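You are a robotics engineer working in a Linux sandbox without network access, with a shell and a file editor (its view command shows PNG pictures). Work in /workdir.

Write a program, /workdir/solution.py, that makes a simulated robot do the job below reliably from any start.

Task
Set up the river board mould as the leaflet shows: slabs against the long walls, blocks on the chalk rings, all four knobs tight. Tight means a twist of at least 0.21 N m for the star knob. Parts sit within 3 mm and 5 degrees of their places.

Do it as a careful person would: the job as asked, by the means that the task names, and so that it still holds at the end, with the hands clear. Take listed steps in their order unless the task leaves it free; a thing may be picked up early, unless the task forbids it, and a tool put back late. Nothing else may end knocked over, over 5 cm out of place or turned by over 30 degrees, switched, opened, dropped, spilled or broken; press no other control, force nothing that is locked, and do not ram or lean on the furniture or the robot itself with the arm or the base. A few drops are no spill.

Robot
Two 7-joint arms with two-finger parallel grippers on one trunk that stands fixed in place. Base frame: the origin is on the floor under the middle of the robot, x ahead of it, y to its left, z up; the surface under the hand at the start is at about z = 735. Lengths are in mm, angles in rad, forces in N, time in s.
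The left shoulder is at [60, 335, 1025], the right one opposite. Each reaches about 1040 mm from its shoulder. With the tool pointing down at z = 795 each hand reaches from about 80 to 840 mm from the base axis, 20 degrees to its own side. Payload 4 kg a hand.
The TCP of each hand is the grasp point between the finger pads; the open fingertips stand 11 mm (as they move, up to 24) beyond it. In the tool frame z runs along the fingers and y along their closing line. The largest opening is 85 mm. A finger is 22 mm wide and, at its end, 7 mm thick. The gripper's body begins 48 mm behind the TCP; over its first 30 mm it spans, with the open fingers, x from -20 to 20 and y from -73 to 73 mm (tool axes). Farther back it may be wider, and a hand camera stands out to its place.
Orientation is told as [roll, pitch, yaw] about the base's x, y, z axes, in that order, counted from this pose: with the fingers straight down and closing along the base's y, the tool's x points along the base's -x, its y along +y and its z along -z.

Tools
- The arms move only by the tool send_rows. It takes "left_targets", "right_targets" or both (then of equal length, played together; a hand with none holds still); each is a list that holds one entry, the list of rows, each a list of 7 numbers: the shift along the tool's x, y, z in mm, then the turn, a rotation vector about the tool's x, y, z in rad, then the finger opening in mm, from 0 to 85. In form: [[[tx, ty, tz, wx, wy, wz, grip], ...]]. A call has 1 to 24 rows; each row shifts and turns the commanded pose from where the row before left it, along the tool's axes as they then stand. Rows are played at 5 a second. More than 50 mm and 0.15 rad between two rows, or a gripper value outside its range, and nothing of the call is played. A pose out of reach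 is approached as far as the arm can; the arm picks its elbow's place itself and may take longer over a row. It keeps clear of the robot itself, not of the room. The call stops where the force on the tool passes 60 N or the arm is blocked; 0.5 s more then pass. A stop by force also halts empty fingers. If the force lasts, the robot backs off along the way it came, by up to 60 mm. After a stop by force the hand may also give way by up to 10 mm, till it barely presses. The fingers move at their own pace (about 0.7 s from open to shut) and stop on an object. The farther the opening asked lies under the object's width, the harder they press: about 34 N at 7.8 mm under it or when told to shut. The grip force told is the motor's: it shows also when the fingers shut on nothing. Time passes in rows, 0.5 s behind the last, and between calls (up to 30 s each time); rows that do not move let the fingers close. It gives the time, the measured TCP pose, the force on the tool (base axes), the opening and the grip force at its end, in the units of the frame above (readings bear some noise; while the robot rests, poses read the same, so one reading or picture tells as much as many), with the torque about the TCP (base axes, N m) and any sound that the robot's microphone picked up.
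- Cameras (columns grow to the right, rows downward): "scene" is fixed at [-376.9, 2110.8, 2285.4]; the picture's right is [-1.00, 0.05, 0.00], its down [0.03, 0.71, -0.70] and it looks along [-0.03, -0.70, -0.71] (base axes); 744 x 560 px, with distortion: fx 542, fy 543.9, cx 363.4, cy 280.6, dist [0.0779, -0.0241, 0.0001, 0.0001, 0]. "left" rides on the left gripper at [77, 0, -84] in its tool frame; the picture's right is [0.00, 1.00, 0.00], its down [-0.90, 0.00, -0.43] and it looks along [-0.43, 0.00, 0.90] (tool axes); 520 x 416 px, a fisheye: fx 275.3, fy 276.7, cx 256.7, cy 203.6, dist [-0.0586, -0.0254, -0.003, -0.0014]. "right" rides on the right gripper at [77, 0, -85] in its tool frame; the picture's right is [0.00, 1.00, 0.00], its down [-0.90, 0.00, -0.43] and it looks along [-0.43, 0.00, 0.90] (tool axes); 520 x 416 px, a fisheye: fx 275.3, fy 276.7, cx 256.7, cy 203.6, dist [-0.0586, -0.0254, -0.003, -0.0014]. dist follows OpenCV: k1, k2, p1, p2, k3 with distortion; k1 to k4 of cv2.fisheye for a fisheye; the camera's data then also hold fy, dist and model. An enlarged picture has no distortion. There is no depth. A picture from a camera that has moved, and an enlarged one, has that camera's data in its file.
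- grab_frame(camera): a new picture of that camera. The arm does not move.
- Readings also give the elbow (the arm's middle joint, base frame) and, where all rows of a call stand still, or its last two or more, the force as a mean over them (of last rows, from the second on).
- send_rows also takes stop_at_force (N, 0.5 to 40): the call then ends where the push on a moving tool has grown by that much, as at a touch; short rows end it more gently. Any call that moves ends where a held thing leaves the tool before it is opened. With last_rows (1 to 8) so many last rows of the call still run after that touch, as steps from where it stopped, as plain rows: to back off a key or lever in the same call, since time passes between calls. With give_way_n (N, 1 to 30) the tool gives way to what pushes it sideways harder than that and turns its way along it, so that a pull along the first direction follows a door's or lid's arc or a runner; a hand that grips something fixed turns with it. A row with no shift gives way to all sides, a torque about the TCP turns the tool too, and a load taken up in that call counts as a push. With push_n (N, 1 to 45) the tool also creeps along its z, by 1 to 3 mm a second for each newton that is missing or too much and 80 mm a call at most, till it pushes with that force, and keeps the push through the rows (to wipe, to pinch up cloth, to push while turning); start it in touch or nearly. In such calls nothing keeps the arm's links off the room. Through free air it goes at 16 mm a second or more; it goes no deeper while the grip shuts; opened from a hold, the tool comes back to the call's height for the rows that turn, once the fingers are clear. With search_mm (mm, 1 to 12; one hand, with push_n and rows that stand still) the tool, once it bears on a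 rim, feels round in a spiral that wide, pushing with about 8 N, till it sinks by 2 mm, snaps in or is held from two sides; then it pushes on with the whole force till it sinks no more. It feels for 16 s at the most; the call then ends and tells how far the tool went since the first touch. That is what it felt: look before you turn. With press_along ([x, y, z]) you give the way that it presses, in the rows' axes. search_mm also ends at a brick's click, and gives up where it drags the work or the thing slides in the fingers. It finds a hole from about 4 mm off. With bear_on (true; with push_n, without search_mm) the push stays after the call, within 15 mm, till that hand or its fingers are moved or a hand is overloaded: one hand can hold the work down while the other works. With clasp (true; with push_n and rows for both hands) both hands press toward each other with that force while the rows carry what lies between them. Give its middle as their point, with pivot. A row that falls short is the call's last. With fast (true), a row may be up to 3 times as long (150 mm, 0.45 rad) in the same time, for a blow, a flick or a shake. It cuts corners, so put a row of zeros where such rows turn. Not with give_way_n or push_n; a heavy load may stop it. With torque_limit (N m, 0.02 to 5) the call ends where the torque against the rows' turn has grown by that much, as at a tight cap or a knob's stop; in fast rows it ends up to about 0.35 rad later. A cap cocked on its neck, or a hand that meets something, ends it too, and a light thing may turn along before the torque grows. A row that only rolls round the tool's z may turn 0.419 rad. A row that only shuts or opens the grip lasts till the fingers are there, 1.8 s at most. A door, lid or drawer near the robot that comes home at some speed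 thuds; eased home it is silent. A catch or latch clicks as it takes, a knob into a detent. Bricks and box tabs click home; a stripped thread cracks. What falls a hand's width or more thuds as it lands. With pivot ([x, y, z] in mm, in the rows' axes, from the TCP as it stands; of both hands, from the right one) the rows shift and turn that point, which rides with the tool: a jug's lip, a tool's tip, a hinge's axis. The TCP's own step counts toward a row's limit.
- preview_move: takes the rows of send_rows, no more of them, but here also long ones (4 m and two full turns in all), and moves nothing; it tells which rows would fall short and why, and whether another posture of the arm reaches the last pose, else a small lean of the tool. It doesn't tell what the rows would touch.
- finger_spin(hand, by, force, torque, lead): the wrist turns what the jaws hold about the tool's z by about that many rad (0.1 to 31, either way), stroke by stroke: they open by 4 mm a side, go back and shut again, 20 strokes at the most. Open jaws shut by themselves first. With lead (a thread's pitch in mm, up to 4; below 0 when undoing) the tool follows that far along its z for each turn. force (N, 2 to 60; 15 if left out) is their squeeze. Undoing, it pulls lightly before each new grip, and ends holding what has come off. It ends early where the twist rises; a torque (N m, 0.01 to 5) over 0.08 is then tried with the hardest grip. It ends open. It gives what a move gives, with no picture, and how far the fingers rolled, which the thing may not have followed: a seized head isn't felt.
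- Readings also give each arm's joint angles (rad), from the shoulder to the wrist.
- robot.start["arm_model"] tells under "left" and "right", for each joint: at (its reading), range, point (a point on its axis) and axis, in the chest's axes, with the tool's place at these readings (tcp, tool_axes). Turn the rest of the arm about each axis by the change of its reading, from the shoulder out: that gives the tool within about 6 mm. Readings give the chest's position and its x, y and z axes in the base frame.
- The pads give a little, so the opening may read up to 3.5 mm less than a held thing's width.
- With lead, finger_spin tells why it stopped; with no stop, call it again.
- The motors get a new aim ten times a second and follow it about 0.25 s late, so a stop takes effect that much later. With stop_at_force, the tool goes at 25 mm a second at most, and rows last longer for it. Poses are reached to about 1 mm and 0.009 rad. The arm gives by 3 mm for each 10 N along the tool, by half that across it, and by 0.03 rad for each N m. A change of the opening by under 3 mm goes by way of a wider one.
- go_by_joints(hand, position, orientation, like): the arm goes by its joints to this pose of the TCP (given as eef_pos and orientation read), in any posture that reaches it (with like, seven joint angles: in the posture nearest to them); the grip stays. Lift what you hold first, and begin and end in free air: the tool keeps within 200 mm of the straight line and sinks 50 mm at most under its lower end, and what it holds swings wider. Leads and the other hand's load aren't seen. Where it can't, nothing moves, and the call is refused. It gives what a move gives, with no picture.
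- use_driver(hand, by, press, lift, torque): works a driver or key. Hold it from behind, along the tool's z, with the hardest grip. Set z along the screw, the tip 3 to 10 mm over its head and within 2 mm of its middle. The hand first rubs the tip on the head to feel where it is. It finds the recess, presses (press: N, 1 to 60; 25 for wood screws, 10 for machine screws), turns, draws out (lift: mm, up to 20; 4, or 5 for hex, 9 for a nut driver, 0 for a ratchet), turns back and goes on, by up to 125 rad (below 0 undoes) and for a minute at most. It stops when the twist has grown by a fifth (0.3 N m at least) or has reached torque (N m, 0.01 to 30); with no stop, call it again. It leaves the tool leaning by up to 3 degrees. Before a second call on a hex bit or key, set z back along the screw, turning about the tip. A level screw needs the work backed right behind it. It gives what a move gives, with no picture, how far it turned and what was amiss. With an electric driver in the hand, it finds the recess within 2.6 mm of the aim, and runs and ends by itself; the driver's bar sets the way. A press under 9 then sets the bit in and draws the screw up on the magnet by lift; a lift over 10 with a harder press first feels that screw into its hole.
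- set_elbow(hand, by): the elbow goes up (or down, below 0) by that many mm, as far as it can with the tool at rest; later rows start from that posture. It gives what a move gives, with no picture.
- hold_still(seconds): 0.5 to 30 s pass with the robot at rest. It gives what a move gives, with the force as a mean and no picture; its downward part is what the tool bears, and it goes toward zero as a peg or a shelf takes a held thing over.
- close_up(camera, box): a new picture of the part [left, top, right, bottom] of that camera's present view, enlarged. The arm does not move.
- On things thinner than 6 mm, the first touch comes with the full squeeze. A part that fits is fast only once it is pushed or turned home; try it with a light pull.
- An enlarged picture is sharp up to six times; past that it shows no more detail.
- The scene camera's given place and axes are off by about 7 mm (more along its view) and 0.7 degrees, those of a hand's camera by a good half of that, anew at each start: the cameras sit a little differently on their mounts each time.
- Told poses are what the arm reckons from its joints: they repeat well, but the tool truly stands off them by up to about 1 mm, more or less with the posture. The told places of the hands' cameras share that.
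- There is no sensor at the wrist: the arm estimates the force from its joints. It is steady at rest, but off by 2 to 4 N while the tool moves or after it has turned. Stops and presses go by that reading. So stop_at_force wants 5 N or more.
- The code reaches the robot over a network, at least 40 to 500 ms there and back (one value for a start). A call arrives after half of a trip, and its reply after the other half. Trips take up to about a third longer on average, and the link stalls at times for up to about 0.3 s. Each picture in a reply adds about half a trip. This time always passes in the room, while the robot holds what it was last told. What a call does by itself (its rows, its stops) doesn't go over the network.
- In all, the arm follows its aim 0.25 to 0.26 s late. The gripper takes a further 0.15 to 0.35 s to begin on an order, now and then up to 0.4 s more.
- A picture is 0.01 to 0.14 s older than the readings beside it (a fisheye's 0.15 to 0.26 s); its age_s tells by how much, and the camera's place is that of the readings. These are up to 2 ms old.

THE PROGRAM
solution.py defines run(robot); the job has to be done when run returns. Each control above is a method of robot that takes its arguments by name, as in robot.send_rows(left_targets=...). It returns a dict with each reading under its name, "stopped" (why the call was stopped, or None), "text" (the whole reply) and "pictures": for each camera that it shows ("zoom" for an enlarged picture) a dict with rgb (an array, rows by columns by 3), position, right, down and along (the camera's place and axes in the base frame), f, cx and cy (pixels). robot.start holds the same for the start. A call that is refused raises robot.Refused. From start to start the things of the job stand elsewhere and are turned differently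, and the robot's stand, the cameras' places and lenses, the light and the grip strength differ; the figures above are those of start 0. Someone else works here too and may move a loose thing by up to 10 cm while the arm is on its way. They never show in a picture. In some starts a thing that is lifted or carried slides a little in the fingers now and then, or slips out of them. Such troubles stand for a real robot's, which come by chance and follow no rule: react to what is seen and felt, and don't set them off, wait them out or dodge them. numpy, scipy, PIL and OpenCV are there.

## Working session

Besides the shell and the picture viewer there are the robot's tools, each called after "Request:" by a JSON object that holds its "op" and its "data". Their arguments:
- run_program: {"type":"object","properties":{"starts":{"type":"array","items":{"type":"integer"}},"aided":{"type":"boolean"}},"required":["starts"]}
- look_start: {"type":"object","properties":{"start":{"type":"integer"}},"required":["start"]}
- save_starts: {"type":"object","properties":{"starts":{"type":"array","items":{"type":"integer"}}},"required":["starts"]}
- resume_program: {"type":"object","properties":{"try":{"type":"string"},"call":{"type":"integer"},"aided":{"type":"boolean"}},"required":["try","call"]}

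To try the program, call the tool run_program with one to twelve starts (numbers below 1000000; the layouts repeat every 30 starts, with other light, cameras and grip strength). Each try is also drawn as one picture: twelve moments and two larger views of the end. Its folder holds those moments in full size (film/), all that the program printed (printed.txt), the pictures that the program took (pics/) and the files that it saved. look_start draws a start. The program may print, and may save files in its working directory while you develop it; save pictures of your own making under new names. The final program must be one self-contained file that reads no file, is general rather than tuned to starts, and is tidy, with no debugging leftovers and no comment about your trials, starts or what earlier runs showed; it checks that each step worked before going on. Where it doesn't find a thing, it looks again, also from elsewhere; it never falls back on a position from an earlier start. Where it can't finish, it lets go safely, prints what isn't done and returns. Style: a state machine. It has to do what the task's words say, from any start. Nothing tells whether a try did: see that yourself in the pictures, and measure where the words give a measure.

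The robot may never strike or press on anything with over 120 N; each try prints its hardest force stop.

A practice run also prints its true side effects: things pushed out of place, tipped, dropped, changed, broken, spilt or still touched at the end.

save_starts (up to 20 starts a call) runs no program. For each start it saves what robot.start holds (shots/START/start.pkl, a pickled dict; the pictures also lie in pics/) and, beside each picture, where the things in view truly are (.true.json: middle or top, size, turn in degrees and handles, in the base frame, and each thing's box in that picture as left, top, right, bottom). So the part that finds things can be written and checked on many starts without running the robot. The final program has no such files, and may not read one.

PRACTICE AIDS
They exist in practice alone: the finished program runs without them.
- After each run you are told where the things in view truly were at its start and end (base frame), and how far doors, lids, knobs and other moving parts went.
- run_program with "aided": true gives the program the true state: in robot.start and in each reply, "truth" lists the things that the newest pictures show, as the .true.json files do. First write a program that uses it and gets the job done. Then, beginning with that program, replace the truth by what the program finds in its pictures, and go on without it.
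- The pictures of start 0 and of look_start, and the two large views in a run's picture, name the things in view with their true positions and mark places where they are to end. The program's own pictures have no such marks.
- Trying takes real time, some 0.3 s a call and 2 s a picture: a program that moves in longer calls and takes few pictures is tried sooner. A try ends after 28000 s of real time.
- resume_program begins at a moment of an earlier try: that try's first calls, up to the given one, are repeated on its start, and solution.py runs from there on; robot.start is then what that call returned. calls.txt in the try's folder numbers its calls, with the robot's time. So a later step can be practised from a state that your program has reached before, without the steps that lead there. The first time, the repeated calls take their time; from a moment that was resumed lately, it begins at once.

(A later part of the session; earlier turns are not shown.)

```bash
cd /workdir; cat src/h_plan.py src/h_screw.py
```

```text
# ---------------------------------------------------------------- planning how a part is held and moved

SAFE_Z, NEAREST_X = 850.0, 260.0
SLAB_STANDOFF = 17.5
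PAD_BITE, MOST_LEAN = 6.0, 60
MEETING, HANDING_RUN_UP, HANDING_PLAY, HANDS_APART = (500.0, 0.0, 1010.0), 120.0, 24.0, 15.0
DRAG_GAP, DRAG_LAG, DRAG_DEPTH = 40.0, 1.5, 3.5


class Hold:
    """A way to hold a part that has rolled by some angle: this far from its middle, leaning about the line of closing.

    Where the lean is more than the hand can have over the board, the part is set down with a tilt that makes up for it.
    """

    def __init__(self, kind, roll, flip, offset, lean, depth):
        section = kind.cloud[np.abs(kind.cloud[:, 0] - offset) < 11] @ about(EX, roll)
        (_, low, bottom), (_, high, top) = section.min(0), section.max(0)
        self.roll, self.offset, self.lean, self.width, self.tilt = roll, offset, lean, high - low, max(0, lean - MOST_LEAN)
        corner = PAD_BITE * abs(math.cos(math.radians(lean))) + 11 * abs(math.sin(math.radians(lean)))
        height = max(top - depth + PAD_BITE, bottom + 2 + corner) * (1 if lean < 135 else -1)
        pinch = frame([offset, (low + high) / 2, height], about(EZ, flip) @ about(EY, lean) @ TOOL_DOWN)
        self.pose = frame(rot=about(EX, roll)) @ pinch @ frame((PAD_BITE - tip_reach(self.width)) * EZ)
        lean = min(abs(lean), 50)
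        self.cost = 25 * (offset / kind.length) ** 2 + lean / 25 + (lean / 30) ** 2 + (self.tilt / 17) ** 2
        self.cost += 0.5 * (depth < kind.depths[0])


@functools.cache
def holds(kind, roll=0):
    """The steep leans are for round parts that lie on their rim or upside down; those can also be held by their top end."""
    if kind.round:
        choices = [*itertools.product([0], (0, -5, 5), (-20, -10, 0, 10, 15, 20, 30), kind.depths),
                   *itertools.product([0], (0, -5, 5), (45, 60, 75, 90, 105), (kind.depths[0], kind.depths[0] - 7)),
                   (0, 0, 150, kind.depths[0])]
    else:
        offsets = np.linspace(-1, 1, 13) * min(kind.length / 2 - 10, 90)
        choices = itertools.product((0, 180), offsets, (-20, -10, 0, 10, 20, 30, 40), kind.depths[:1 if roll else 2])
    return [Hold(kind, roll, *choice) for choice in choices]


def carrying_height(kind):
    """How high a part's underside is carried, so that it clears the studs even after a slide and a swing."""
    return SAFE_Z + 8 + 0.16 * kind.length


def lifted(tool, kind, pose):
    """The tool's pose when it holds the part that was at this pose high enough to carry it."""
    return shifted(tool, max(0.0, carrying_height(kind) - carry(pose, kind.hull)[:, 2].min()) * EZ)


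def with_tips_at(tool, gap, height):
    """The tool's pose, raised if need be until no part of the gripper is under a height."""
    return shifted(tool, max(0.0, height - carry(tool, gripper_points(round(gap)))[:, 2].min()) * EZ)


def top_of(part):
    return carry(part.pose, part.kind.hull)[:, 2].max()


def cramp(play, wanted):
    """The cost of having fewer mm of play than wanted."""
    return 0.35 * max(0.0, wanted - play) ** 2 if play > 0 else math.inf


class Strokes:
    """The angles between which an arm can turn a knob that stands at a pose; it turns from high to low."""

    def __init__(self, arm, hold, pose):
        self.arm, self.hold = arm, hold
        angles = arm.middle_yaw(pose @ hold.pose) + np.arange(-150, 151, 10)
        easy = [(angle, arm.strain(self.tool(pose[:3, 3], angle)) < 1.6) for angle in angles]
        runs = [[angle for angle, _ in run] for able, run in itertools.groupby(easy, lambda entry: entry[1]) if able]
        self.low, *_, self.high = max(runs + [[0.0]], key=len) * 2
        self.cost = 400 / (self.high - self.low) if self.high - self.low >= 100 else math.inf

    def tool(self, place, angle):
        return frame(place, about(EZ, angle)) @ self.hold.pose


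Drop = collections.namedtuple("Drop", "cost slot target tool opening strokes taking", defaults=[None] * 6)
Plan = collections.namedtuple("Plan", "cost arm part hold held tool opening drop")
Drag = collections.namedtuple("Drag", "cost arm tools goal")
NO_DROP = Drop(math.inf)
by_cost = operator.attrgetter("cost")


def landing(slot, target):
    """Where a part is let go. A slab stays a finger's thickness off its wall."""
    return target @ frame(SLAB_STANDOFF * EY) if slot and slot.kind is SLAB else target


def backed_off(tool, distance=HANDING_RUN_UP):
    return tool @ frame(-distance * EZ)


@functools.cache
def meetings(kind, hold):
    """The upright holds that leave room for the hand with this one, each with the part's pose between the two hands."""
    giver = cKDTree(carry(hold.pose, gripper_points(round(hold.width + HANDING_PLAY))))
    found = []
    for taking in holds(kind):
        points = carry(taking.pose, gripper_points(round(taking.width + HANDING_PLAY))[::3])
        if (50 < abs(taking.offset - hold.offset) < 95 and 70 < angle_between(hold.pose[:3, 2], taking.pose[:3, 2]) < 125
                and giver.query(points, distance_upper_bound=HANDS_APART)[0].min() == math.inf):
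            rot = swing(hold.pose[:3, 2] + taking.pose[:3, 2], -EZ)
            found.append((taking, frame(-rot @ (hold.pose + taking.pose)[:3, 3] / 2, rot)))
    return found


def plan_handing(arm, kind, hold, onward):
    """The cheapest way to offer a part that is held rolled over to the other hand, which can then set it down upright."""
    best = NO_DROP
    for (taking, between), yaw in itertools.product(meetings(kind, hold), range(0, 360, 20)):
        pose = frame(MEETING, about(EZ, yaw)) @ between
        hands = [(arm, pose @ hold.pose), (arm.other, pose @ taking.pose)]
        if taking.cost < best.cost and all(tool[1, 2] * hand.sign < -0.35 for hand, tool in hands):
            cost = taking.cost + onward(arm.other, taking).cost
            cost += sum(hand.reluctance(tool) + hand.strain(backed_off(tool)) for hand, tool in hands)
            best = min(best, Drop(cost, None, pose, hands[0][1], hold.width + HANDING_PLAY, taking=taking), key=by_cost)
    return best


def plan_drop(arm, kind, hold, goals, relief):
    """The cheapest way to put a part, held like this, at one of the goals (slot or None, pose)."""
    options = []
    for slot, target in goals:
        target, strokes = landing(slot, target), None
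        ways = spun(target, *kind.spins)
        if slot and (hold.lean > 30 + 10 * (not kind.round) or kind is KNOB and hold.offset):
            continue
        if slot and kind is KNOB:
            strokes = Strokes(arm, hold, shifted(target, 35 * EZ))
            ways = [frame(target[:3, 3], about(EZ, strokes.high))]
        if hold.tilt:
            ways = [kind.lying(way[:3, :3] @ about(EY, -hold.tilt), target[:3, 3] - kind.height / 2 * EZ) for way in ways]
        for way in ways:
            tool = way @ hold.pose
            cost = strokes.cost if strokes else arm.reluctance(tool) + arm.strain(lifted(tool, kind, way))
            cost += 0.001 * size(arm.to_wrist(tool)) + 1.5 * (target[2, 3] - kind.height / 2 < BOARD_Z - 5)
            options.append(Drop(cost, slot, target, tool, None, strokes))
    best = NO_DROP
    for option in sorted(options, key=by_cost):
        if option.cost >= best.cost:
            break
        room = relief.room(option.tool, hold.width)
        opening = hold.width + 2 * np.clip(room - 1, 2, 6)
        best = min(best, option._replace(cost=option.cost + cramp(room, 4), opening=opening), key=by_cost)
    return best


def plan_move(bench, arms, parts, goals, skews=(0,)):
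    """The cheapest way for one of the arms to take one of the parts, all of a kind, to one of the goals, or None.

    A part that has rolled over goes by way of the other hand to a free spot instead.
    """
    kind, emptied, around = parts[0].kind, bench.relief(*parts), functools.cache(bench.relief)
    goals, options = free_spots(bench, parts[0], 8) if parts[0].roll else goals, []
    direct = functools.cache(lambda arm, hold: plan_drop(arm, kind, hold, goals, emptied))
    drops = functools.cache(lambda arm, hold: plan_handing(arm, kind, hold, direct) if hold.roll else direct(arm, hold))
    grasps = [(part, hold) for part in parts for hold in holds(kind, part.roll)]
    for (part, hold), spin, skew in itertools.product(grasps, kind.spins, skews):
        tool = part.pose @ frame(rot=about(EZ, spin) @ about(EX, skew)) @ hold.pose
        if tool[2, 2] < -0.7 and not (kind.round and abs(tool[2, 1]) > 0.14):
            cost = hold.cost + (skew / (25 if kind.round else 6)) ** 2 + 8 * (1 + tool[2, 2]) + 20 * max(0.0, 0.52 - part.rating)
            cost += 0.8 * (kind is KNOB and spin % 60 > 0)
            held = inverse(hold.pose) @ frame(rot=about(EZ, -spin))
            for arm in arms:
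                distance, angle = apart(arm.tool, tool)
                strain = arm.reluctance(tool) + arm.strain(lifted(tool, kind, part.pose))
                options.append(Plan(cost + strain + distance / 1000 + angle / 500, arm, part, hold, held, tool, None, None))
    best = Plan(math.inf, *[None] * 7)
    for option in sorted(options, key=by_cost):
        if option.cost >= best.cost:
            break
        drop = drops(option.arm, option.hold)
        if option.cost + drop.cost < best.cost:
            width = option.hold.width
            play, spare = max((min(spare, around(option.part).room(option.tool, width + 2 * spare) + 0.5), spare)
                              for spare in (8, 6, 4, 3, 2, 1))
            option = option._replace(cost=option.cost + drop.cost + cramp(play, 5), opening=width + 2 * spare, drop=drop)
            best = min(best, option, key=by_cost)
    if best.part is None and len(skews) == 1:
        return plan_move(bench, arms, parts, goals, (-45, -20, 20, 45) if kind.round else (-10, -6, 6, 10))
    return best if best.part else None


def free_spots(bench, part, count=5):
    """Goals on the board or beside it where a part can stand with room for the fingers, handiest and roomiest first."""
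    kind, relief = part.kind, bench.relief(part)
    grid = np.c_[np.mgrid[-1:1:41j, -1:1:15j].reshape(2, -1).T, np.zeros(41 * 15)]
    spots = []
    for x, y, yaw in itertools.product(range(-140, 141, 10), range(-520, 521, 10), (0,) if kind.round else (0, 90)):
        floor = BOARD_Z if abs(y) < BOARD_OUTLINE[:, 1].max() else TABLE_Z
        pose = bench.board @ frame([x, y, floor - BOARD_Z + kind.height / 2], about(EZ, yaw))
        base = carry(pose, 0.9 * kind.hull)
        if np.abs(relief.under(base) - floor).max() > 1 or base[:, 0].min() < bench.board[0, 3] - TO_TABLE_EDGE + 30:
            continue
        for margin, cost in ((24, 0), (13, 200)):
            footprint = grid * [kind.length / 2 + (margin if kind.round else 4), kind.width / 2 + margin, 0]
            if relief.under(carry(pose, footprint), 3).max() < floor + 1:
                spots.append((cost + size(pose[:2, 3] - (450, 0)), pose))
                break
    chosen = []
    for _, pose in sorted(spots, key=lambda spot: spot[0]):
        if len(chosen) < count and all(apart(pose, other)[0] > 70 or apart(pose, other)[1] > 45 for other in chosen + bench.uneven):
            chosen.append(pose)
    return [(None, way) for pose in chosen for way in (spun(pose, 0, 180) if len(kind.spins) == 1 else [pose])]


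def plan_detour(bench, arms, part, goals):
    """A move of a part to a free spot from which it can go on to one of the goals, if there are any; or None."""
    if part.roll:
        return plan_move(bench, arms, [part], [])
    plans = []
    for spot in free_spots(bench, part):
        plan = plan_move(bench, arms, [part], [spot])
        if plan and goals:
            lying, part.pose = part.pose, plan.drop.target
            onward = plan_move(bench, arms, [part], goals)
            part.pose = lying
            plan = onward and plan._replace(cost=plan.cost + onward.cost)
        if plan:
            plans.append(plan)
    return min(plans, key=by_cost, default=None)


def plan_next(bench, arms, parts):
    """The best move for one of the parts: straight to a place in the mould or, where that is hard, to a free spot."""
    goals = bench.goals(parts[0].kind)
    upright = [part for part in parts if part.tilt < 30]
    direct = plan_move(bench, arms, upright, goals) if upright else None
    if direct and (direct.cost < 7.5 or direct.part.moved_aside):
        return direct
    plans = [plan_detour(bench, arms, part, goals) for part in parts]
    return min(filter(None, plans + [direct]), key=by_cost, default=None)


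def plan_away(bench, arms, parts):
    """A move to a free spot for the first of these parts that can be moved; or None."""
    return next(filter(None, (plan_detour(bench, arms, part, []) for part in parts)), None)


def over_part(plan):
    """The tool's pose before a grasp: backed off upward, square to the line of closing."""
    way = unit(EZ - plan.tool[2, 1] * plan.tool[:3, 1])
    rise = with_tips_at(plan.tool, plan.opening, max(top_of(plan.part) + 15, 812))[2, 3] - plan.tool[2, 3]
    return shifted(plan.tool, way * rise / way[2])


def squared(pose, tool, held):
    """A part's pose once the pads have shut on it and turned it square to them, as it is meant to be held."""
    actual = inverse(tool) @ pose
    swung = turn_of(actual[:3, :3] @ held[:3, :3].T)[1]
    return tool @ frame([actual[0, 3], held[1, 3], actual[2, 3]], turn(swung * EY) @ held[:3, :3])


def lies_in_mould(slab, target):
    """Whether a slab lies flat in the mould, from where it can be slid to its place."""
    x, y, z = carry(inverse(target), slab.place)
    return abs(x) < 5 and -2 < y < 30 and abs(z) < 3 and slab.tilt < 3 and apart(slab.pose, target)[1] < 12


def plan_drag(bench, arms, part, goals):
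    """How to slide a flat part through some poses with the fingertips pressed on its top; or None."""
    relief, options = bench.relief(part), []
    top = frame(rot=about(EX, part.roll)) @ frame((part.kind.width if part.roll % 180 else part.kind.height) / 2 * EZ)
    for arm, yaw, aside, lean in itertools.product(arms, (90, 270), (-3, 3, -7, 7), (0, -12, 12, -24, 24)):
        reach = tip_reach(DRAG_GAP) + 11 * abs(math.tan(math.radians(lean)))
        touch = top @ frame(aside * EY, about(EZ, yaw) @ about(EY, lean) @ TOOL_DOWN) @ frame(-reach * EZ)
        tools = [pose @ touch for pose in [part.pose] + goals]
        cost = sum(map(arm.reluctance, tools + [shifted(tools[0], 70 * EZ)])) + abs(lean) / 20 + abs(aside) / 10
        cost += sum(apart(arm.tool, tools[0])) / 300
        if cost < math.inf:
            options.append(Drag(cost + cramp(min(relief.room(tool, DRAG_GAP) for tool in tools), 3), arm, tools, goals[-1]))
    return min((option for option in options if option.cost < math.inf), key=by_cost, default=None)


def plan_slab_drag(bench, arms, slab):
    """The drag that brings a slab which lies in the mould against its wall; or None. It aims a little beyond."""
    for _, target in bench.goals(SLAB):
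        if lies_in_mould(slab, target):
            beyond = DRAG_LAG * unit((target[:3, 3] - slab.place) * [1, 1, 0]) - target[:3, 1]
            drag = plan_drag(bench, arms, slab, [shifted(target, beyond)])
            return drag and drag._replace(goal=target)
    return None


def plan_freeing(bench, arms, part):
    """A drag, lengthwise and then sideways, that takes a flat part away from what hems it in; or None."""
    relief, lying = bench.relief(part), part.pose
    for along, aside in itertools.product((0, 60, -60, 120, -120, 190, -190), (17, -17, 35, -35, 0)):
        goals = [lying @ frame(about(EX, part.roll) @ shift) for shift in ([along, 0, 0], [along, aside, 0])]
        swept = np.vstack([carry(part_way(a, b, share), part.kind.cloud[::20])
                           for a, b in zip([lying] + goals, goals) for share in (0.4, 0.7, 1.0)])
        if (relief.under(swept) < swept[:, 2].min() + 2).all() and swept[:, 0].min() > NEAREST_X:
            drag, part.pose = plan_drag(bench, arms, part, goals), goals[-1]
            onward = drag and plan_move(bench, arms, [part], bench.goals(part.kind))
            part.pose = lying
            if onward and onward.cost < (16 if part.roll else 8):
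                return drag
    return None


def route(arm, goal, relief, lowest=SAFE_Z, load=np.zeros((0, 3))):
    """Waypoints that take the gripper, and the points of its load, over everything to a goal."""
    points = np.vstack([gripper_points(round(arm.gap))[::5], load])

    def over(pose, height):
        return shifted(pose, max(0.0, height - carry(pose, points)[:, 2].min()) * EZ)

    def faults(waypoints):
        poses = arm.path(waypoints, 46.0)[len(arm.path(waypoints[:1], 46.0)):len(arm.path(waypoints[:-1], 46.0))]
        touching = [(cloud[:, 2] < relief.under(cloud, 7) + 5).any() for cloud in (carry(pose, points) for pose in poses)]
        return sum(touching) + sum(arm.strain(pose) == math.inf for pose in poses)

    routes = []
    for height in (lowest, lowest + 35, lowest + 70):
        up, down = over(arm.aim, height), over(goal, height)
        hubs = [frame([450, np.clip(pose[1, 3], -200, 200), max(up[2, 3], down[2, 3])], pose[:3, :3]) for pose in (up, down)]
        for waypoints in ([up, down, goal], [up, *hubs, down, goal]):
            routes.append((faults(waypoints), waypoints))
            if not routes[-1][0]:
                return waypoints
    return min(routes, key=lambda entry: entry[0])[1]


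# ---------------------------------------------------------------- turning a knob

KNOB_OPENING, FULL_SQUEEZE_AT = 41.0, 7.8
RUNNING_GRIP, TIGHTENING_GRIP = 9.0, 21.0


class Screwing:
    """A knob on its stud, and the strokes of the hand that turns it. Angles fall as it is done up."""

    def __init__(self, arm, strokes, knob, seat):
        self.arm, self.strokes, self.knob = arm, strokes, knob
        self.angle, self.turned, self.times_tight = self.hand_angle(strokes.high - 130), 0.0, 0
        self.note(seat)

    def note(self, seat):
        """Take over the knob's pose as it was last measured. After five turns the thread tells its height better."""
        self.seat = seat[:3, 3]
        self.flats, self.height = heading(self.knob.pose[:3, 0]), self.knob.place[2] - self.seat[2]
        if self.turned > 5 * 360:
            self.height = min(self.height, 1.0)

    def hand_angle(self, near):
        return near + wrapped(heading((self.arm.tool @ inverse(self.strokes.hold.pose))[:3, 0]) - near)

    def tool(self, angle, height):
        return self.strokes.tool(self.seat + max(height, 0.0) * EZ, angle)

    def sweep(self, to, carrying, **options):
        """Turn the hand to an angle; with the knob in its fingers it follows the thread down."""
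        count = math.ceil(abs(to - self.angle) / (8.3 if self.strokes.hold.lean else 17.0 if carrying else 23.5))
        sunk = carrying * KNOB_PITCH * (self.angle - to) / 360
        through = self.arm.play([self.tool(self.angle + u * (to - self.angle), self.height - u * sunk)
                                 for u in np.linspace(0, 1, count + 1)], **options)
        if not through:
            to = self.hand_angle((self.angle + to) / 2)
        if carrying:
            self.turned += self.angle - to
            self.height -= KNOB_PITCH * (self.angle - to) / 360
            self.flats = to + np.interp(self.arm.gap, [KNOB_FLATS + 0.8, KNOB_FLATS + 2.4, KNOB_TIPS], [0, 15, 30])
            self.knob.pose = frame(self.seat + max(self.height, 0.0) * EZ, about(EZ, self.flats))
        self.angle = to
        return through

    def take_hold(self, force):
        """Open, go back to the start of a stroke and shut on two flats of the star with a force."""
        arm = self.arm
        arm.grip(KNOB_OPENING)
        if not self.sweep(self.strokes.high - (self.strokes.high - self.flats) % 60, False):
            raise Setback("the open fingers met something at a knob")
        if size((arm.tool - arm.aim)[:2, 3]) > 1.3:
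            arm.go(arm.aim)
        arm.grip(KNOB_FLATS - FULL_SQUEEZE_AT * min(1.0, force / arm.strength))
        if not KNOB_FLATS - 1.5 < arm.gap < KNOB_TIPS + 1.5:
            raise Setback("the fingers did not close on the knob")

    def stroke(self):
        """One light stroke. False if the knob did not keep up with the fingers."""
        self.take_hold(RUNNING_GRIP)
        gap, room = self.arm.gap, self.angle - self.strokes.low
        through = self.sweep(self.angle - room + (room - 30) % 60, True, torque_limit=0.8)
        return through and abs(self.arm.gap - gap) < 0.9

    def forces_fingers_apart(self):
        """Turn in small steps with a firm grip. True once the star, held by its flats, rides the fingers open."""
        self.take_hold(TIGHTENING_GRIP)
        on_flats = False
        for _ in range(int(min(130, self.angle - self.strokes.low) // 8)):
            on_flats |= self.arm.gap < KNOB_FLATS + 1.0
            self.sweep(self.angle - 8, True)
            if on_flats and self.arm.gap > KNOB_FLATS + 1.4:
                return True
        return False
```

```bash
cd /workdir; cat src/f_arm.py src/g_bench.py
```

```text
# ---------------------------------------------------------------- the arms

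UPPER_ARM, FOREARM, HAND_LENGTH = 421.0, 314.0, 309.5
TOUCH = 10.0


class Setback(Exception):
    """A step did not go as planned."""


class Arm:
    """One arm with its gripper and camera. It keeps both the measured pose (tool) and the commanded one (aim)."""

    def __init__(self, robot, side):
        self.robot, self.side, self.sign = robot, side, 1 if side == "left" else -1
        self.shoulder = np.array([60.0, 330.0 * self.sign, 1025.0])
        self.read(robot.start)
        self.aim, self.goal, self.opening = self.tool, self.tool, min(85.0, self.gap)
        picture = robot.start["pictures"][side]
        self.lens = {k: v for k, v in picture.items() if k != "rgb"}
        self.mount = self.told_mount = inverse(self.tool) @ told_camera(picture)
        self.white, self.strength, self.failures, self.other = np.ones(3), 34.0, [], None

    def read(self, reply):
        rot = Rotation.from_euler("xyz", reply[self.side + "_orientation"]).as_matrix()
        self.tool = frame(reply[self.side + "_eef_pos"], rot @ TOOL_DOWN)
        self.gap = reply[self.side + "_finger_gap"]
        self.squeeze = reply[self.side + "_grasp_force"]
        self.elbow = np.array(reply[self.side + "_elbow"])
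        self.joints = reply[self.side + "_joint angles"]
        self.stopped, self.report = reply.get("stopped"), reply.get("text", "")

    def to_wrist(self, pose):
        return pose[:3, 3] - HAND_LENGTH * pose[:3, 2] - self.shoulder

    def strain(self, pose):
        """How near the joints come to their ends at a pose, with the elbow up: 0 at ease, infinite out of reach."""
        x, y, z = self.to_wrist(pose)
        span = math.hypot(x, y, z)
        if not 255 < span < 731 or min(pose[1, 3] * self.sign, (y + self.shoulder[1]) * self.sign) < -240:
            return math.inf
        rise = math.asin(z / span)
        upper = rise + math.acos((span ** 2 + UPPER_ARM ** 2 - FOREARM ** 2) / (2 * span * UPPER_ARM))
        lower = rise - math.acos((span ** 2 + FOREARM ** 2 - UPPER_ARM ** 2) / (2 * span * FOREARM))
        ahead, left = np.array([[x, y, 0], [-y, x, 0]]) / math.hypot(x, y)
        forearm = math.cos(lower) * ahead + math.sin(lower) * EZ
        along = forearm @ pose[:3, :3]
        folded = (math.sin(lower) * ahead - math.cos(lower) * EZ) @ pose[:3, 2]
        roll = abs(math.atan2(along[1], along[0]))
        bend = math.acos(min(along[2], 1.0)) + max(0.0, span - 700) / 150
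        margins = ((731 - span) / 30, (span - 255) / 30, (x - 120) / 50, (1.53 - upper) / 0.2, (folded - 0.15) / 0.25,
                   (1.95 - bend) / 0.25, (2.88 - roll) / 0.7)
        return math.inf if min(margins) < 0 else sum(2 * max(0, 1 - margin) ** 2 for margin in margins)

    def reluctance(self, pose):
        """The strain at a pose, and more for each time that a step has failed at a pose like it."""
        return self.strain(pose) + sum(2 * (np.abs(pose - other)[:2] < (0.2, 0.2, 0.2, 15)).all() for other in self.failures)

    def rows_along(self, poses, openings):
        steps = [inverse(a) @ b for a, b in zip([self.aim] + poses, poses)]
        return [[*np.round(step[:3, 3], 4).tolist(), *np.round(turn_of(step[:3, :3]), 6).tolist(), float(opening)]
                for step, opening in zip(steps, openings)]

    def play(self, poses, openings=None, **options):
        """Run through the poses, a row each. False if the arm was stopped on the way."""
        openings = openings or [self.opening] * len(poses)
        for first in range(0, len(poses), 24):
            batch, grips = poses[first:first + 24], openings[first:first + 24]
            self.read(self.robot.send_rows(**{self.side + "_targets": [self.rows_along(batch, grips)]}, **options))
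            self.goal, self.opening = poses[-1], grips[-1]
            if "out of reach" in self.report:
                self.aim = self.tool
                raise Setback("a pose was out of reach")
            if "push_n" in options or "now the measured one" in self.report:
                self.aim = self.tool
            else:
                self.aim = nearest_on([self.aim] + batch, self.tool) if self.stopped else batch[-1]
            if self.stopped:
                return False
        return True

    def unwound(self, pose, near=None):
        """A pose as a yaw and a lean; the yaw is counted on the turn that the wrist allows, or near a given one."""
        yaw = heading(-swing(pose[:3, 2], -EZ) @ pose[:3, 0])
        near = self.middle_yaw(pose) if near is None else near
        return near + wrapped(yaw - near), turn_of((about(EZ, yaw) @ TOOL_DOWN).T @ pose[:3, :3])

    def middle_yaw(self, pose):
        return heading(self.to_wrist(pose)) + 180.0 * self.sign

    def path(self, goals, step):
        """Poses along straight lines through the goals, eased at each of them."""
        poses = [self.aim]
        yaw_a, lean_a = self.unwound(self.aim, self.middle_yaw(self.aim) - self.sign * math.degrees(self.joints[6]))
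        for goal in goals:
            start, (yaw_b, lean_b) = poses[-1][:3, 3], self.unwound(goal, yaw_a)
            if abs(yaw_b - yaw_a) > 10:
                yaw_b = self.unwound(goal)[0]
            swept = math.radians(abs(yaw_b - yaw_a)) + size(lean_b - lean_a)
            count = int(max(size(goal[:3, 3] - start) / step, swept / 0.146)) + 1
            speeds = np.r_[0.5, np.ones(count - 1), 0.5] if count > 1 or step > 20 else np.ones(1)
            poses += [frame(start + u * (goal[:3, 3] - start),
                            about(EZ, yaw_a + u * (yaw_b - yaw_a)) @ TOOL_DOWN @ turn(lean_a + u * (lean_b - lean_a)))
                      for u in np.cumsum(np.r_[speeds, [0] * (goal is not goals[-1])]) / speeds.sum()]
            yaw_a, lean_a = yaw_b, lean_b
        return poses[1:]

    def move(self, *goals, step=46.0, rest=0, **options):
        poses = self.path(goals, step)
        return self.play(poses + poses[-1:] * rest, **options)

    def go(self, *goals, **options):
        """A move through free air, which nothing should stop. The readings then take the drift out of the aim."""
        if not self.move(*goals, **options):
            raise Setback("the arm was stopped on its way")
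        self.aim = part_way(self.aim, self.tool, 1.0 if apart(self.aim, self.tool)[0] > 2.0 else 0.4)

    def settle(self, goal):
        """Go to a pose nearby, and once more if the readings show the hand off it by more than its usual play."""
        self.go(goal, step=12)
        distance, angle = apart(self.tool, goal)
        if distance > 1.0 or angle > 0.5:
            self.go(goal, step=12)

    def sink(self, bottom, *stages):
        """Go down on the line through a pose, in stages of (height above it, step), until a touch. True if none came."""
        heights = [self.aim[2, 3] - bottom[2, 3]]
        for height, step in stages:
            heights += list(np.linspace(heights[-1], height, max(0, math.ceil((heights[-1] - height) / step)) + 1)[1:])
        return self.play([shifted(bottom, height * EZ) for height in heights[1:]], stop_at_force=TOUCH)

    def wriggle(self, bottom, high, low, radius=1.4):
        """Go down between two heights above a pose in small circles, so that a held part finds its guides."""
        angles = np.arange(21) * np.pi / 4
        offsets = np.c_[radius * np.cos(angles), radius * np.sin(angles), np.linspace(high, low, len(angles))]
        return self.play([shifted(bottom, offset) for offset in [*offsets, low * EZ]], stop_at_force=TOUCH + 4)

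    def press(self, poses, force, **options):
        """Run through the poses while pressing straight down."""
        return self.play(poses, push_n=force, press_along=(-self.aim[2, :3]).round(4).tolist(), **options)

    def grip(self, opening, rest=0):
        self.opening = float(np.clip(opening, 0, 85))
        return self.play([self.aim] * (1 + rest))

    def back_out(self):
        """Draw the hand up and inward if it has come to the end of its reach."""
        if "out of reach" in self.report:
            easy = pointing_down([450, 150 * self.sign, 1050], self.unwound(self.aim)[0])
            self.move(part_way(self.aim, easy, 0.3), step=5, stop_at_force=2 * TOUCH)

    def unfold(self, place):
        """Swing the arm to a place by its joints if it stands with its shoulder turned backward."""
        if abs(self.joints[0]) > 1.7 or self.joints[1] < 0:
            roll = self.sign * math.pi / 2
            self.read(self.robot.go_by_joints(hand=self.side, position=place, orientation=[0, 0, roll],
                                              like=[0, 0.3, 0, 1.6, 0, 1.2, roll]))
            self.aim = self.tool

    def raise_elbow(self):
        """Bring the elbow back on top if it has drifted to a side."""
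        sideways = unit(np.cross(EZ, self.to_wrist(self.tool)))
        if abs((self.elbow - self.shoulder) @ sideways) > 140:
            self.read(self.robot.set_elbow(hand=self.side, by=200))
            self.aim = self.tool

    def look(self, at=None, radius=None):
        """A new picture, enlarged round a place where that shows it better."""
        if at is not None:
            point = carry(inverse(self.tool @ self.mount), at)
            middle, half = project(self.lens, point), max(44.0, self.lens["f"] * math.atan2(radius, size(point)))
            low, high = np.maximum(middle - half, 0), np.minimum(middle + half, (520, 416))
            if half < 150 and (high - low).min() > half:
                reply = self.robot.close_up(camera=self.side, box=[int(v) for v in (*low, *high)])
                return View(reply["pictures"]["zoom"], self)
        return View(self.robot.grab_frame(camera=self.side)["pictures"][self.side], self)


def nearest_on(poses, tool):
    """The pose on a path that comes nearest to the tool's."""
    poses_near = []
    for a, b in zip(poses, poses[1:]):
        way, gone = (np.r_[to[:3, 3] - a[:3, 3], 100 * turn_of(to[:3, :3] @ a[:3, :3].T)] for to in (b, tool))
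        share = np.clip(gone @ way / (way @ way + 1e-9), 0, 1)
        poses_near.append((size(gone - share * way), part_way(a, b, share)))
    return min(poses_near, key=lambda entry: entry[0])[1]


# ---------------------------------------------------------------- what stands on the table

class Part:
    """One part of the kit, pictures of it as it lies, and how well they bear it out. A loose part has no slot."""

    def __init__(self, kind, pose, rating=1.0, views=()):
        self.kind, self.pose, self.rating, self.views = kind, pose, rating, list(views)
        self.slot, self.look, self.screwing, self.moved_aside, self.misses = None, None, None, False, 0

    @property
    def place(self):
        return self.pose[:3, 3]

    @property
    def tilt(self):
        return angle_between(self.pose[:3, 2], EZ)

    @property
    def roll(self):
        """By how many degrees, in quarter turns, a long part would have to turn about its length to be upright."""
        return 0 if self.kind.round else round(math.atan2(-self.pose[2, 1], self.pose[2, 2]) / (math.pi / 2)) % 4 * 90

    @property
    def lies_flat(self):
        """Whether it is a long part that lies level on a broad side."""
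        kind, level = self.kind, angle_between(self.pose[:3, :3] @ about(EX, self.roll)[:, 2], EZ) < 3
        return level and not kind.round and (kind.width < kind.height) == (self.roll % 180 > 0)

    def nearest_way(self, target):
        """The target, turned so that the part, which looks the same that way, need turn the least."""
        if self.kind.round:
            return frame(target[:3, 3], swing(self.pose[:3, 2], target[:3, 2]) @ self.pose[:3, :3])
        return max(spun(target, *self.kind.spins), key=lambda way: way[:3, 0] @ self.pose[:3, 0])

    def sits_at(self, target, leeway=0.0):
        """Whether the part is well within its tolerance. The margin for small parts shrinks with each miss."""
        distance, angle = apart(self.pose, self.nearest_way(target))
        return distance < leeway + (min(2.1, 1.6 + 0.25 * self.misses) if self.kind.round else 2.5) and angle < 4.0


class Relief:
    """The height of all that stands on the table, on a millimetre grid, also widened by 1 to 7 mm."""

    CORNER, SHAPE = np.array([150, -780]), (850, 1560)

    def __init__(self, patches, clouds):
        heights = np.full(self.SHAPE, TABLE_Z * 10, np.uint16)
        for outline in sorted(patches, key=lambda outline: outline[0, 2]):
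            cv2.fillConvexPoly(heights, np.int32(np.round(outline[:, :2] - self.CORNER)[:, ::-1]), int(outline[0, 2] * 10))
        for cloud in clouds:
            np.maximum.at(heights, self.cells(cloud), np.uint16(cloud[:, 2] * 10))
        self.widened = [cv2.morphologyEx(heights, cv2.MORPH_CLOSE, np.ones((3, 3), np.uint8))]
        for margin in range(7):
            shape = cv2.MORPH_RECT if margin % 2 else cv2.MORPH_CROSS
            self.widened.append(cv2.dilate(self.widened[-1], cv2.getStructuringElement(shape, (3, 3))))

    def cells(self, points):
        return tuple(np.clip(np.round(points[:, :2] - self.CORNER).astype(int), 0, np.subtract(self.SHAPE, 1)).T)

    def under(self, points, margin=0):
        return self.widened[margin][self.cells(points)] / 10

    def room(self, tool, gap):
        """How many mm the gripper could be off to a side at this pose before it meets something; -1 if it does."""
        points = carry(tool, gripper_points(round(gap)))
        points = points[points[:, 2] - 0.8 < self.under(points, 7)]
        for margin in range(8):
            if (points[:, 2] - 0.8 < self.under(points, margin)).any():
                return margin - 1
        return 7


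class Bench:
    """The plate, the board under it, the parts, and the other things that the hands must keep clear of."""

    def __init__(self, plate):
        self.plate, self.board, self.parts, self.clutter, self.uneven = plate, None, [], [], []

    def loose(self, kind=None):
        return [part for part in self.parts if kind in (None, part.kind) and part.slot is None]

    def seated(self, kind=None):
        return [part for part in self.parts if kind in (None, part.kind) and part.slot]

    def on_plate(self, part):
        return self.floors(part.place[None])[0] > BOARD_Z + 5

    def hemming(self, part):
        """The loose parts close beside a part, nearest first."""
        surface = cKDTree(carry(part.pose, part.kind.cloud[::10]))
        gaps = {other: surface.query(carry(other.pose, other.kind.cloud[::10]))[0].min()
                for other in self.loose() if other is not part}
        return [other for other in sorted(gaps, key=lambda other: (other.moved_aside, gaps[other])) if gaps[other] < 25]

    def open_slots(self):
        filled = [part.slot for part in self.parts]
        return [slot for slot in LEAFLET if slot not in filled]

    def guides(self, kind):
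        """The parts in the mould that set the place of a part of this kind."""
        return self.seated({SHORT_WALL: LONG_WALL, SLAB: LONG_WALL, BLOCK: SLAB}[kind]) if kind in (SHORT_WALL, SLAB, BLOCK) else []

    def target(self, slot):
        """The pose for a slot, as the plate and the parts in the mould stand now."""
        pose, guides = self.plate @ slot.pose, self.guides(slot.kind)

        def nearest(part, *points):
            return min(carry(part.pose, points), key=lambda point: size(point - pose[:3, 3]))

        if slot.kind is BLOCK and guides:
            slab = min(guides, key=lambda part: size(part.place - pose[:3, 3]))
            pose[:2, 3] += 0.6 * (nearest(slab, (STUD_Y, RING_Y, 0), (-STUD_Y, RING_Y, 0)) - pose[:3, 3])[:2]
        if slot.kind is SHORT_WALL and len(guides) == 2:
            a, b = (nearest(wall, (GROOVE_Y, 0, 0), (-GROOVE_Y, 0, 0)) for wall in guides)
            pose = frame([*(a + b)[:2] / 2, pose[2, 3]], about(EZ, wrapped(heading(a - b), 180)))
        return pose

    def goals(self, kind):
        return [(slot, self.target(slot)) for slot in self.open_slots() if slot.kind is kind]

    def blockers(self, *without):
        return [placed([part.kind.box], part.pose)[0] for part in self.parts if part not in without]

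    def relief(self, *without):
        patches = [outline_at(self.plate, PLATE_OUTLINE), outline_at(self.board, BOARD_OUTLINE)]
        patches += [outline_at(self.plate, circle(3, x, y, 8), STUD_HEIGHT) for x, y in STUDS]
        patches += [outline_at(self.plate, rectangle(112 + 0.5 * z, 450, -230, 190), z - 24) for z in range(0, 300, 10)]
        return Relief(patches + self.clutter, [carry(part.pose, part.kind.cloud) for part in self.parts if part not in without])

    def move_plate(self, pose):
        for part in self.parts:
            if part.slot:
                part.pose = pose @ inverse(self.plate) @ part.pose
        self.plate = pose

    def mould_edges(self):
        return np.vstack([plate_edges()] + [moved_edges(wall.kind.body, inverse(self.plate) @ wall.pose, 0.3)
                                            for wall in self.seated(LONG_WALL)])

    def measure_plate(self, views):
        """Fit the plate, with the walls that are on it, anew. False if it is not where it was."""
        near, far = (fit_pose(self.mould_edges(), self.plate, views, reaches, level_play(play), self.blockers())
                     for play, reaches in ((1.5, (2.0, 1.5, 1.0)), (8.0, (8, 6, 4, 2.5, 1.5, 1.0))))
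        pose, quality = far if far[1] > near[1] + 0.05 else near
        if quality > 0.35:
            self.move_plate(pose)
        return quality > 0.35

    def find_plate_again(self, views):
        """Look for the plate, with all that is on it, where it covers the board. False if it was not found."""
        chart = Chart(views, self.plate[:2, 3] - 330, self.plate[:2, 3] + 330, 5.0)
        yaw, starts = heading(self.plate[:3, 0]), [self.plate]
        for _, xy, along in chart.patches(1 - chart.share(is_pine, PLATE_Z), *np.ptp(PLATE_OUTLINE, axis=0), 0.1, 18)[:3]:
            middle = frame([*xy, PLATE_Z], about(EZ, yaw + wrapped(along - yaw, 180)))
            starts += [middle @ frame(shift - PLATE_MIDDLE) for shift in itertools.product((-12, 0, 12), (-30, -15, 0, 15, 30), [0])]
        pose, quality = slide_onto(self.mould_edges(), starts, views, 12)
        if quality > 0.35:
            self.move_plate(pose)
        return quality > 0.35 and self.measure_plate(views)

    def refresh(self, part, views):
        """Fit a part anew that lies in the mould and has hardly moved. False if it does not show there."""
        pose, quality = fit_pose(part.kind.seated_edges, part.pose, views, (2.5, 1.5, 1.0), level_play(1.5), self.blockers(part))
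        if quality > 0.35:
            part.pose = pose
        return quality > 0.35

    def fit_gripped(self, part, tool, view):
        """Fit a part on which the pads have just shut, and keep how its edges show, to tell later if it has slid."""
        blockers, part.look = self.blockers(part), None
        prior = stiffness([1 if part.kind.round else 0.3, 2, 0.1], [1, 0.1, 8 if part.kind is KNOB else 1.5], tool[:3, :3])
        pose, rating = best_fit(part.kind, [part.pose], [view], blockers, prior, 3.0, known=0.9)
        if rating > 0.5:
            part.pose, part.look = pose, edges_as_seen(part.kind.edges, pose, view, blockers)
            part.look[:, 17] *= 1 + 3 * (part.look[:, 3:6] @ pose[:3, :3].T @ tool[:3, 1]) ** 2

    def fit_held(self, part, tool, view):
        """Fit a part between the pads. They can let it slide, and swing about their line. True if it has."""
        blockers, axes = self.blockers(part), tool[:3, :3]
        firm, loose = stiffness([0.4, 1, 0.15], [0.5, 0.15, 0.7], axes), stiffness([3, 1, 5], [0.5, 8, 0.7], axes)
        steady = best_fit(part.kind, [part.pose], [view], blockers, firm, 2.5, part.look, 0.9)
        starts = [tool @ frame([0, 0, drop], about(EY, swung)) @ inverse(tool) @ part.pose
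                  for drop, swung in itertools.product((0, 5, 11), (0, -6, 6, -14, 14))]
        slid = best_fit(part.kind, starts, [view], blockers, loose, 4.0, part.look, 0.9)
        seen_shift = size(np.cross(slid[0][:3, 3] - steady[0][:3, 3], unit(part.place - view.eye)))
        swung = apart(steady[0], slid[0])[1] > (5 if part.kind.round else 1.5)
        clearly = slid[1] > steady[1] + 0.08 and (seen_shift > 1.2 or swung)
        part.pose, part.rating = slid if clearly else steady
        return clearly or part.rating < 0.5

    def map_surroundings(self, views):
        """Find the board, and the large blue things beside it: cloths, one of them in a tub."""
        chart = Chart(views, self.plate[:2, 3] - (330, 700), self.plate[:2, 3] + (330, 700), 5.0)
        boards = chart.patches(chart.share(is_pine, BOARD_Z), *np.ptp(BOARD_OUTLINE, axis=0), 0.2, 18)
        if not boards:
            raise Setback("the board was not found")
        _, xy, yaw = boards[0]
        self.board = slide_onto(rim(BOARD_OUTLINE, 0, 1, 10), [frame([*xy, BOARD_Z], about(EZ, yaw))], views, 8)[0]
        self.clutter = []
        for pose, length, width in regions(chart, chart.coloured(is_blue, CLOTH_Z), 5000):
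            starts = [frame([*(pose[:2, 3] + shift), TUB_Z], about(EZ, heading(self.board[:3, 0]) + yaw))
                      for shift in itertools.product(range(-44, 45, 22), repeat=2) for yaw in (0, 90)]
            tub, quality = slide_onto(tub_edges(), starts, best_views(views, shifted(pose, TUB_Z * EZ)[:3, 3] * [1, 0.8, 1], 4), 14)
            self.clutter.append(outline_at(tub, tub_outline(TUB_LENGTH + 2, TUB_WIDTH + 2), 2) if quality > 0.42 else
                                outline_at(pose, rectangle(-length / 2, length / 2, -width / 2, width / 2), CLOTH_Z))

    def floors(self, points, *without):
        """The height of what lies under each of the points: the table, the board, the plate or a slab in the mould."""
        heights = np.full(len(points), TABLE_Z)
        slabs = [(rectangle(-100, 100, SLAB_BACK, 16), slab.pose @ frame(SLAB.height / 2 * EZ))
                 for slab in self.seated(SLAB) if slab not in without]
        for outline, top in [(BOARD_OUTLINE, self.board), (PLATE_OUTLINE, self.plate)] + slabs:
            local = carry(inverse(top), points)[:, :2]
            heights[((local > outline.min(0) + 1) & (local < outline.max(0) - 1)).all(1)] = top[2, 3]
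        return heights

    def is_open(self, place):
        """Whether a place is over the table, and neither in the clutter nor on the leaflet."""
        x, y, _ = carry(inverse(self.plate), place)
        if x > 112 and -230 < y < 190 or place[2] > PLATE_Z + 80 or place[0] < self.board[0, 3] - TO_TABLE_EDGE:
            return False
        return all(cv2.pointPolygonTest(np.float32(outline[:, :2]), tuple(place[:2]), True) < -10 for outline in self.clutter)

    def is_free(self, kind, pose, *without, sunk=4.0):
        """Whether a part could lie here without reaching into the board or into another part."""
        points = carry(pose, kind.cloud[::len(kind.cloud) // 300] * 0.8)
        return self.is_open(pose[:3, 3]) and (points[:, 2] + sunk < self.floors(points, *without)).mean() < 0.02 and all(
            (np.abs(carry(inverse(middle), points)) < half).all(1).mean() < 0.15 for middle, half in self.blockers(*without))

    def lying(self, kind, turns, near, *without):
        """The poses in which a part, turned in these ways, rests on a floor under a pose; at a step there are two."""
        floors = np.unique(self.floors(carry(frame(near[:3, 3]), 5 * LATTICE), *without))
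        return [kind.lying(rot, np.r_[near[:2, 3], floor]) for rot in turns for floor in floors]

    def locate(self, kind, guess, views, *without, tumbled=False):
        """Fit a part near a guess: standing upright, unless it fits clearly better lying another way or leaning."""
        blockers = self.blockers(*without) + [box_between([*BOARD_OUTLINE[0], -20], [*BOARD_OUTLINE[2], -1], self.board)]
        upright = self.lying(kind, [about(EZ, heading(guess[:3, 0]) + spin) for spin in first_spins(kind)], guess, *without)
        if kind.round:
            return self.locate_round(kind, guess, upright, views, blockers, without)

        def explains(rest, free):
            alike = angle_between(free[0][:3, 2], rest[0][:3, 2]) < 3.5 and abs((free[0] - rest[0])[2, 3]) < 7
            return rest[1] > free[1] - (0.25 if alike else 0.1) and self.is_free(kind, rest[0], *without)

        best = best_fit(kind, upright, views, blockers, RESTING)
        free = (fit_tumbled(kind, guess, views, blockers) if tumbled else
                best_fit(kind, spun(guess, *first_spins(kind)), views, blockers, LEANING))
        if not explains(best, free):
            best = best_fit(kind, self.lying(kind, [kind.settled(free[0][:3, :3])], free[0], *without), views, blockers, RESTING)
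        pose, rating = best if explains(best, free) else free
        if kind is not SLAB and pose[2, 2] < -0.1:
            pose = pose @ frame(rot=about(EY, 180))
        return grooves_sorted(kind, pose, views), rating

    def locate_round(self, kind, guess, upright, views, blockers, without):
        def tipped(tilt, prior):
            """The guess for a knob marks its star, which lies off its middle."""
            poses = self.lying(kind, tipped_turns(kind, tilt, guess), guess, *without)
            starts = [shifted(pose, (-3, -3, 0) * pose[:3, 2]) if kind is KNOB else pose for pose in poses]
            return fit_round(kind, starts + [guess] * (prior is LEANING), views, blockers, prior)

        standing = fit_round(kind, upright, views, blockers, RESTING)
        others = [tipped(tilt, RESTING) for tilt in kind.rests[1:] if standing[1] < 0.6 or tilt == 180]
        best = max([standing] + others, key=lambda fit: fit[1] + 0.05 * (fit is standing))
        if not 0.2 < best[1] < 0.55:
            return best
        free = tipped(40, LEANING)
        leans = angle_between(free[0][:3, 2], kind.settled(free[0][:3, :3])[:, 2]) > 12
        return free if leans and free[1] > max(best[1] + 0.05, 0.48) else best

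    def find(self, kind, chart, thorough=True):
        """Add the parts of a kind that are missing, as far as the chart's views show them."""
        def fits(places, **options):
            return [self.locate(kind, guess, best_views(chart.views, guess[:3, 3], 4), **options) for guess in places]

        found = fits(spaced([guess for guess in guesses(kind, chart) if self.is_free(kind, guess, sunk=10)])[:self.missing(kind) + 5])
        self.accept(kind, found, 0.4 if kind.round else 0.62, chart.views)
        if thorough and self.missing(kind) and not kind.round:
            places = spaced([guess for guess in tumbled_guesses(kind, chart, self.parts) if self.is_open(guess[:3, 3])])
            self.accept(kind, found + fits(places[:3], tumbled=True), 0.4, chart.views)

    def accept(self, kind, fits, least, views):
        for pose, rating in sorted(fits, key=lambda fit: -fit[1]):
            doubt = 0.08 * (kind is KNOB and pose[2, 2] < 0.9)
            if self.missing(kind) and rating > least + doubt and self.is_free(kind, pose, sunk=8):
                self.parts.append(Part(kind, pose, rating, best_views(views, pose[:3, 3], 3)))

    def missing(self, kind):
        """How many more parts of a kind to look for. Shadows can pass for knobs, so doubtful ones don't count."""
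        return KIT[kind] - sum(part.kind is kind and (kind is not KNOB or part.rating > 0.52) for part in self.parts)


def outline_at(pose, outline, z=0.0):
    return np.c_[carry(pose, np.c_[outline, np.zeros(len(outline))])[:, :2], np.full(len(outline), pose[2, 3] + z)]


def moved_edges(edges, pose, weight):
    turned = (edges[:, :15].reshape(-1, 5, 3) @ pose[:3, :3].T).reshape(-1, 15)
    return np.hstack([turned[:, :3] + pose[:3, 3], turned[:, 3:], edges[:, 15:] * [1, 1, weight, 1]])
```

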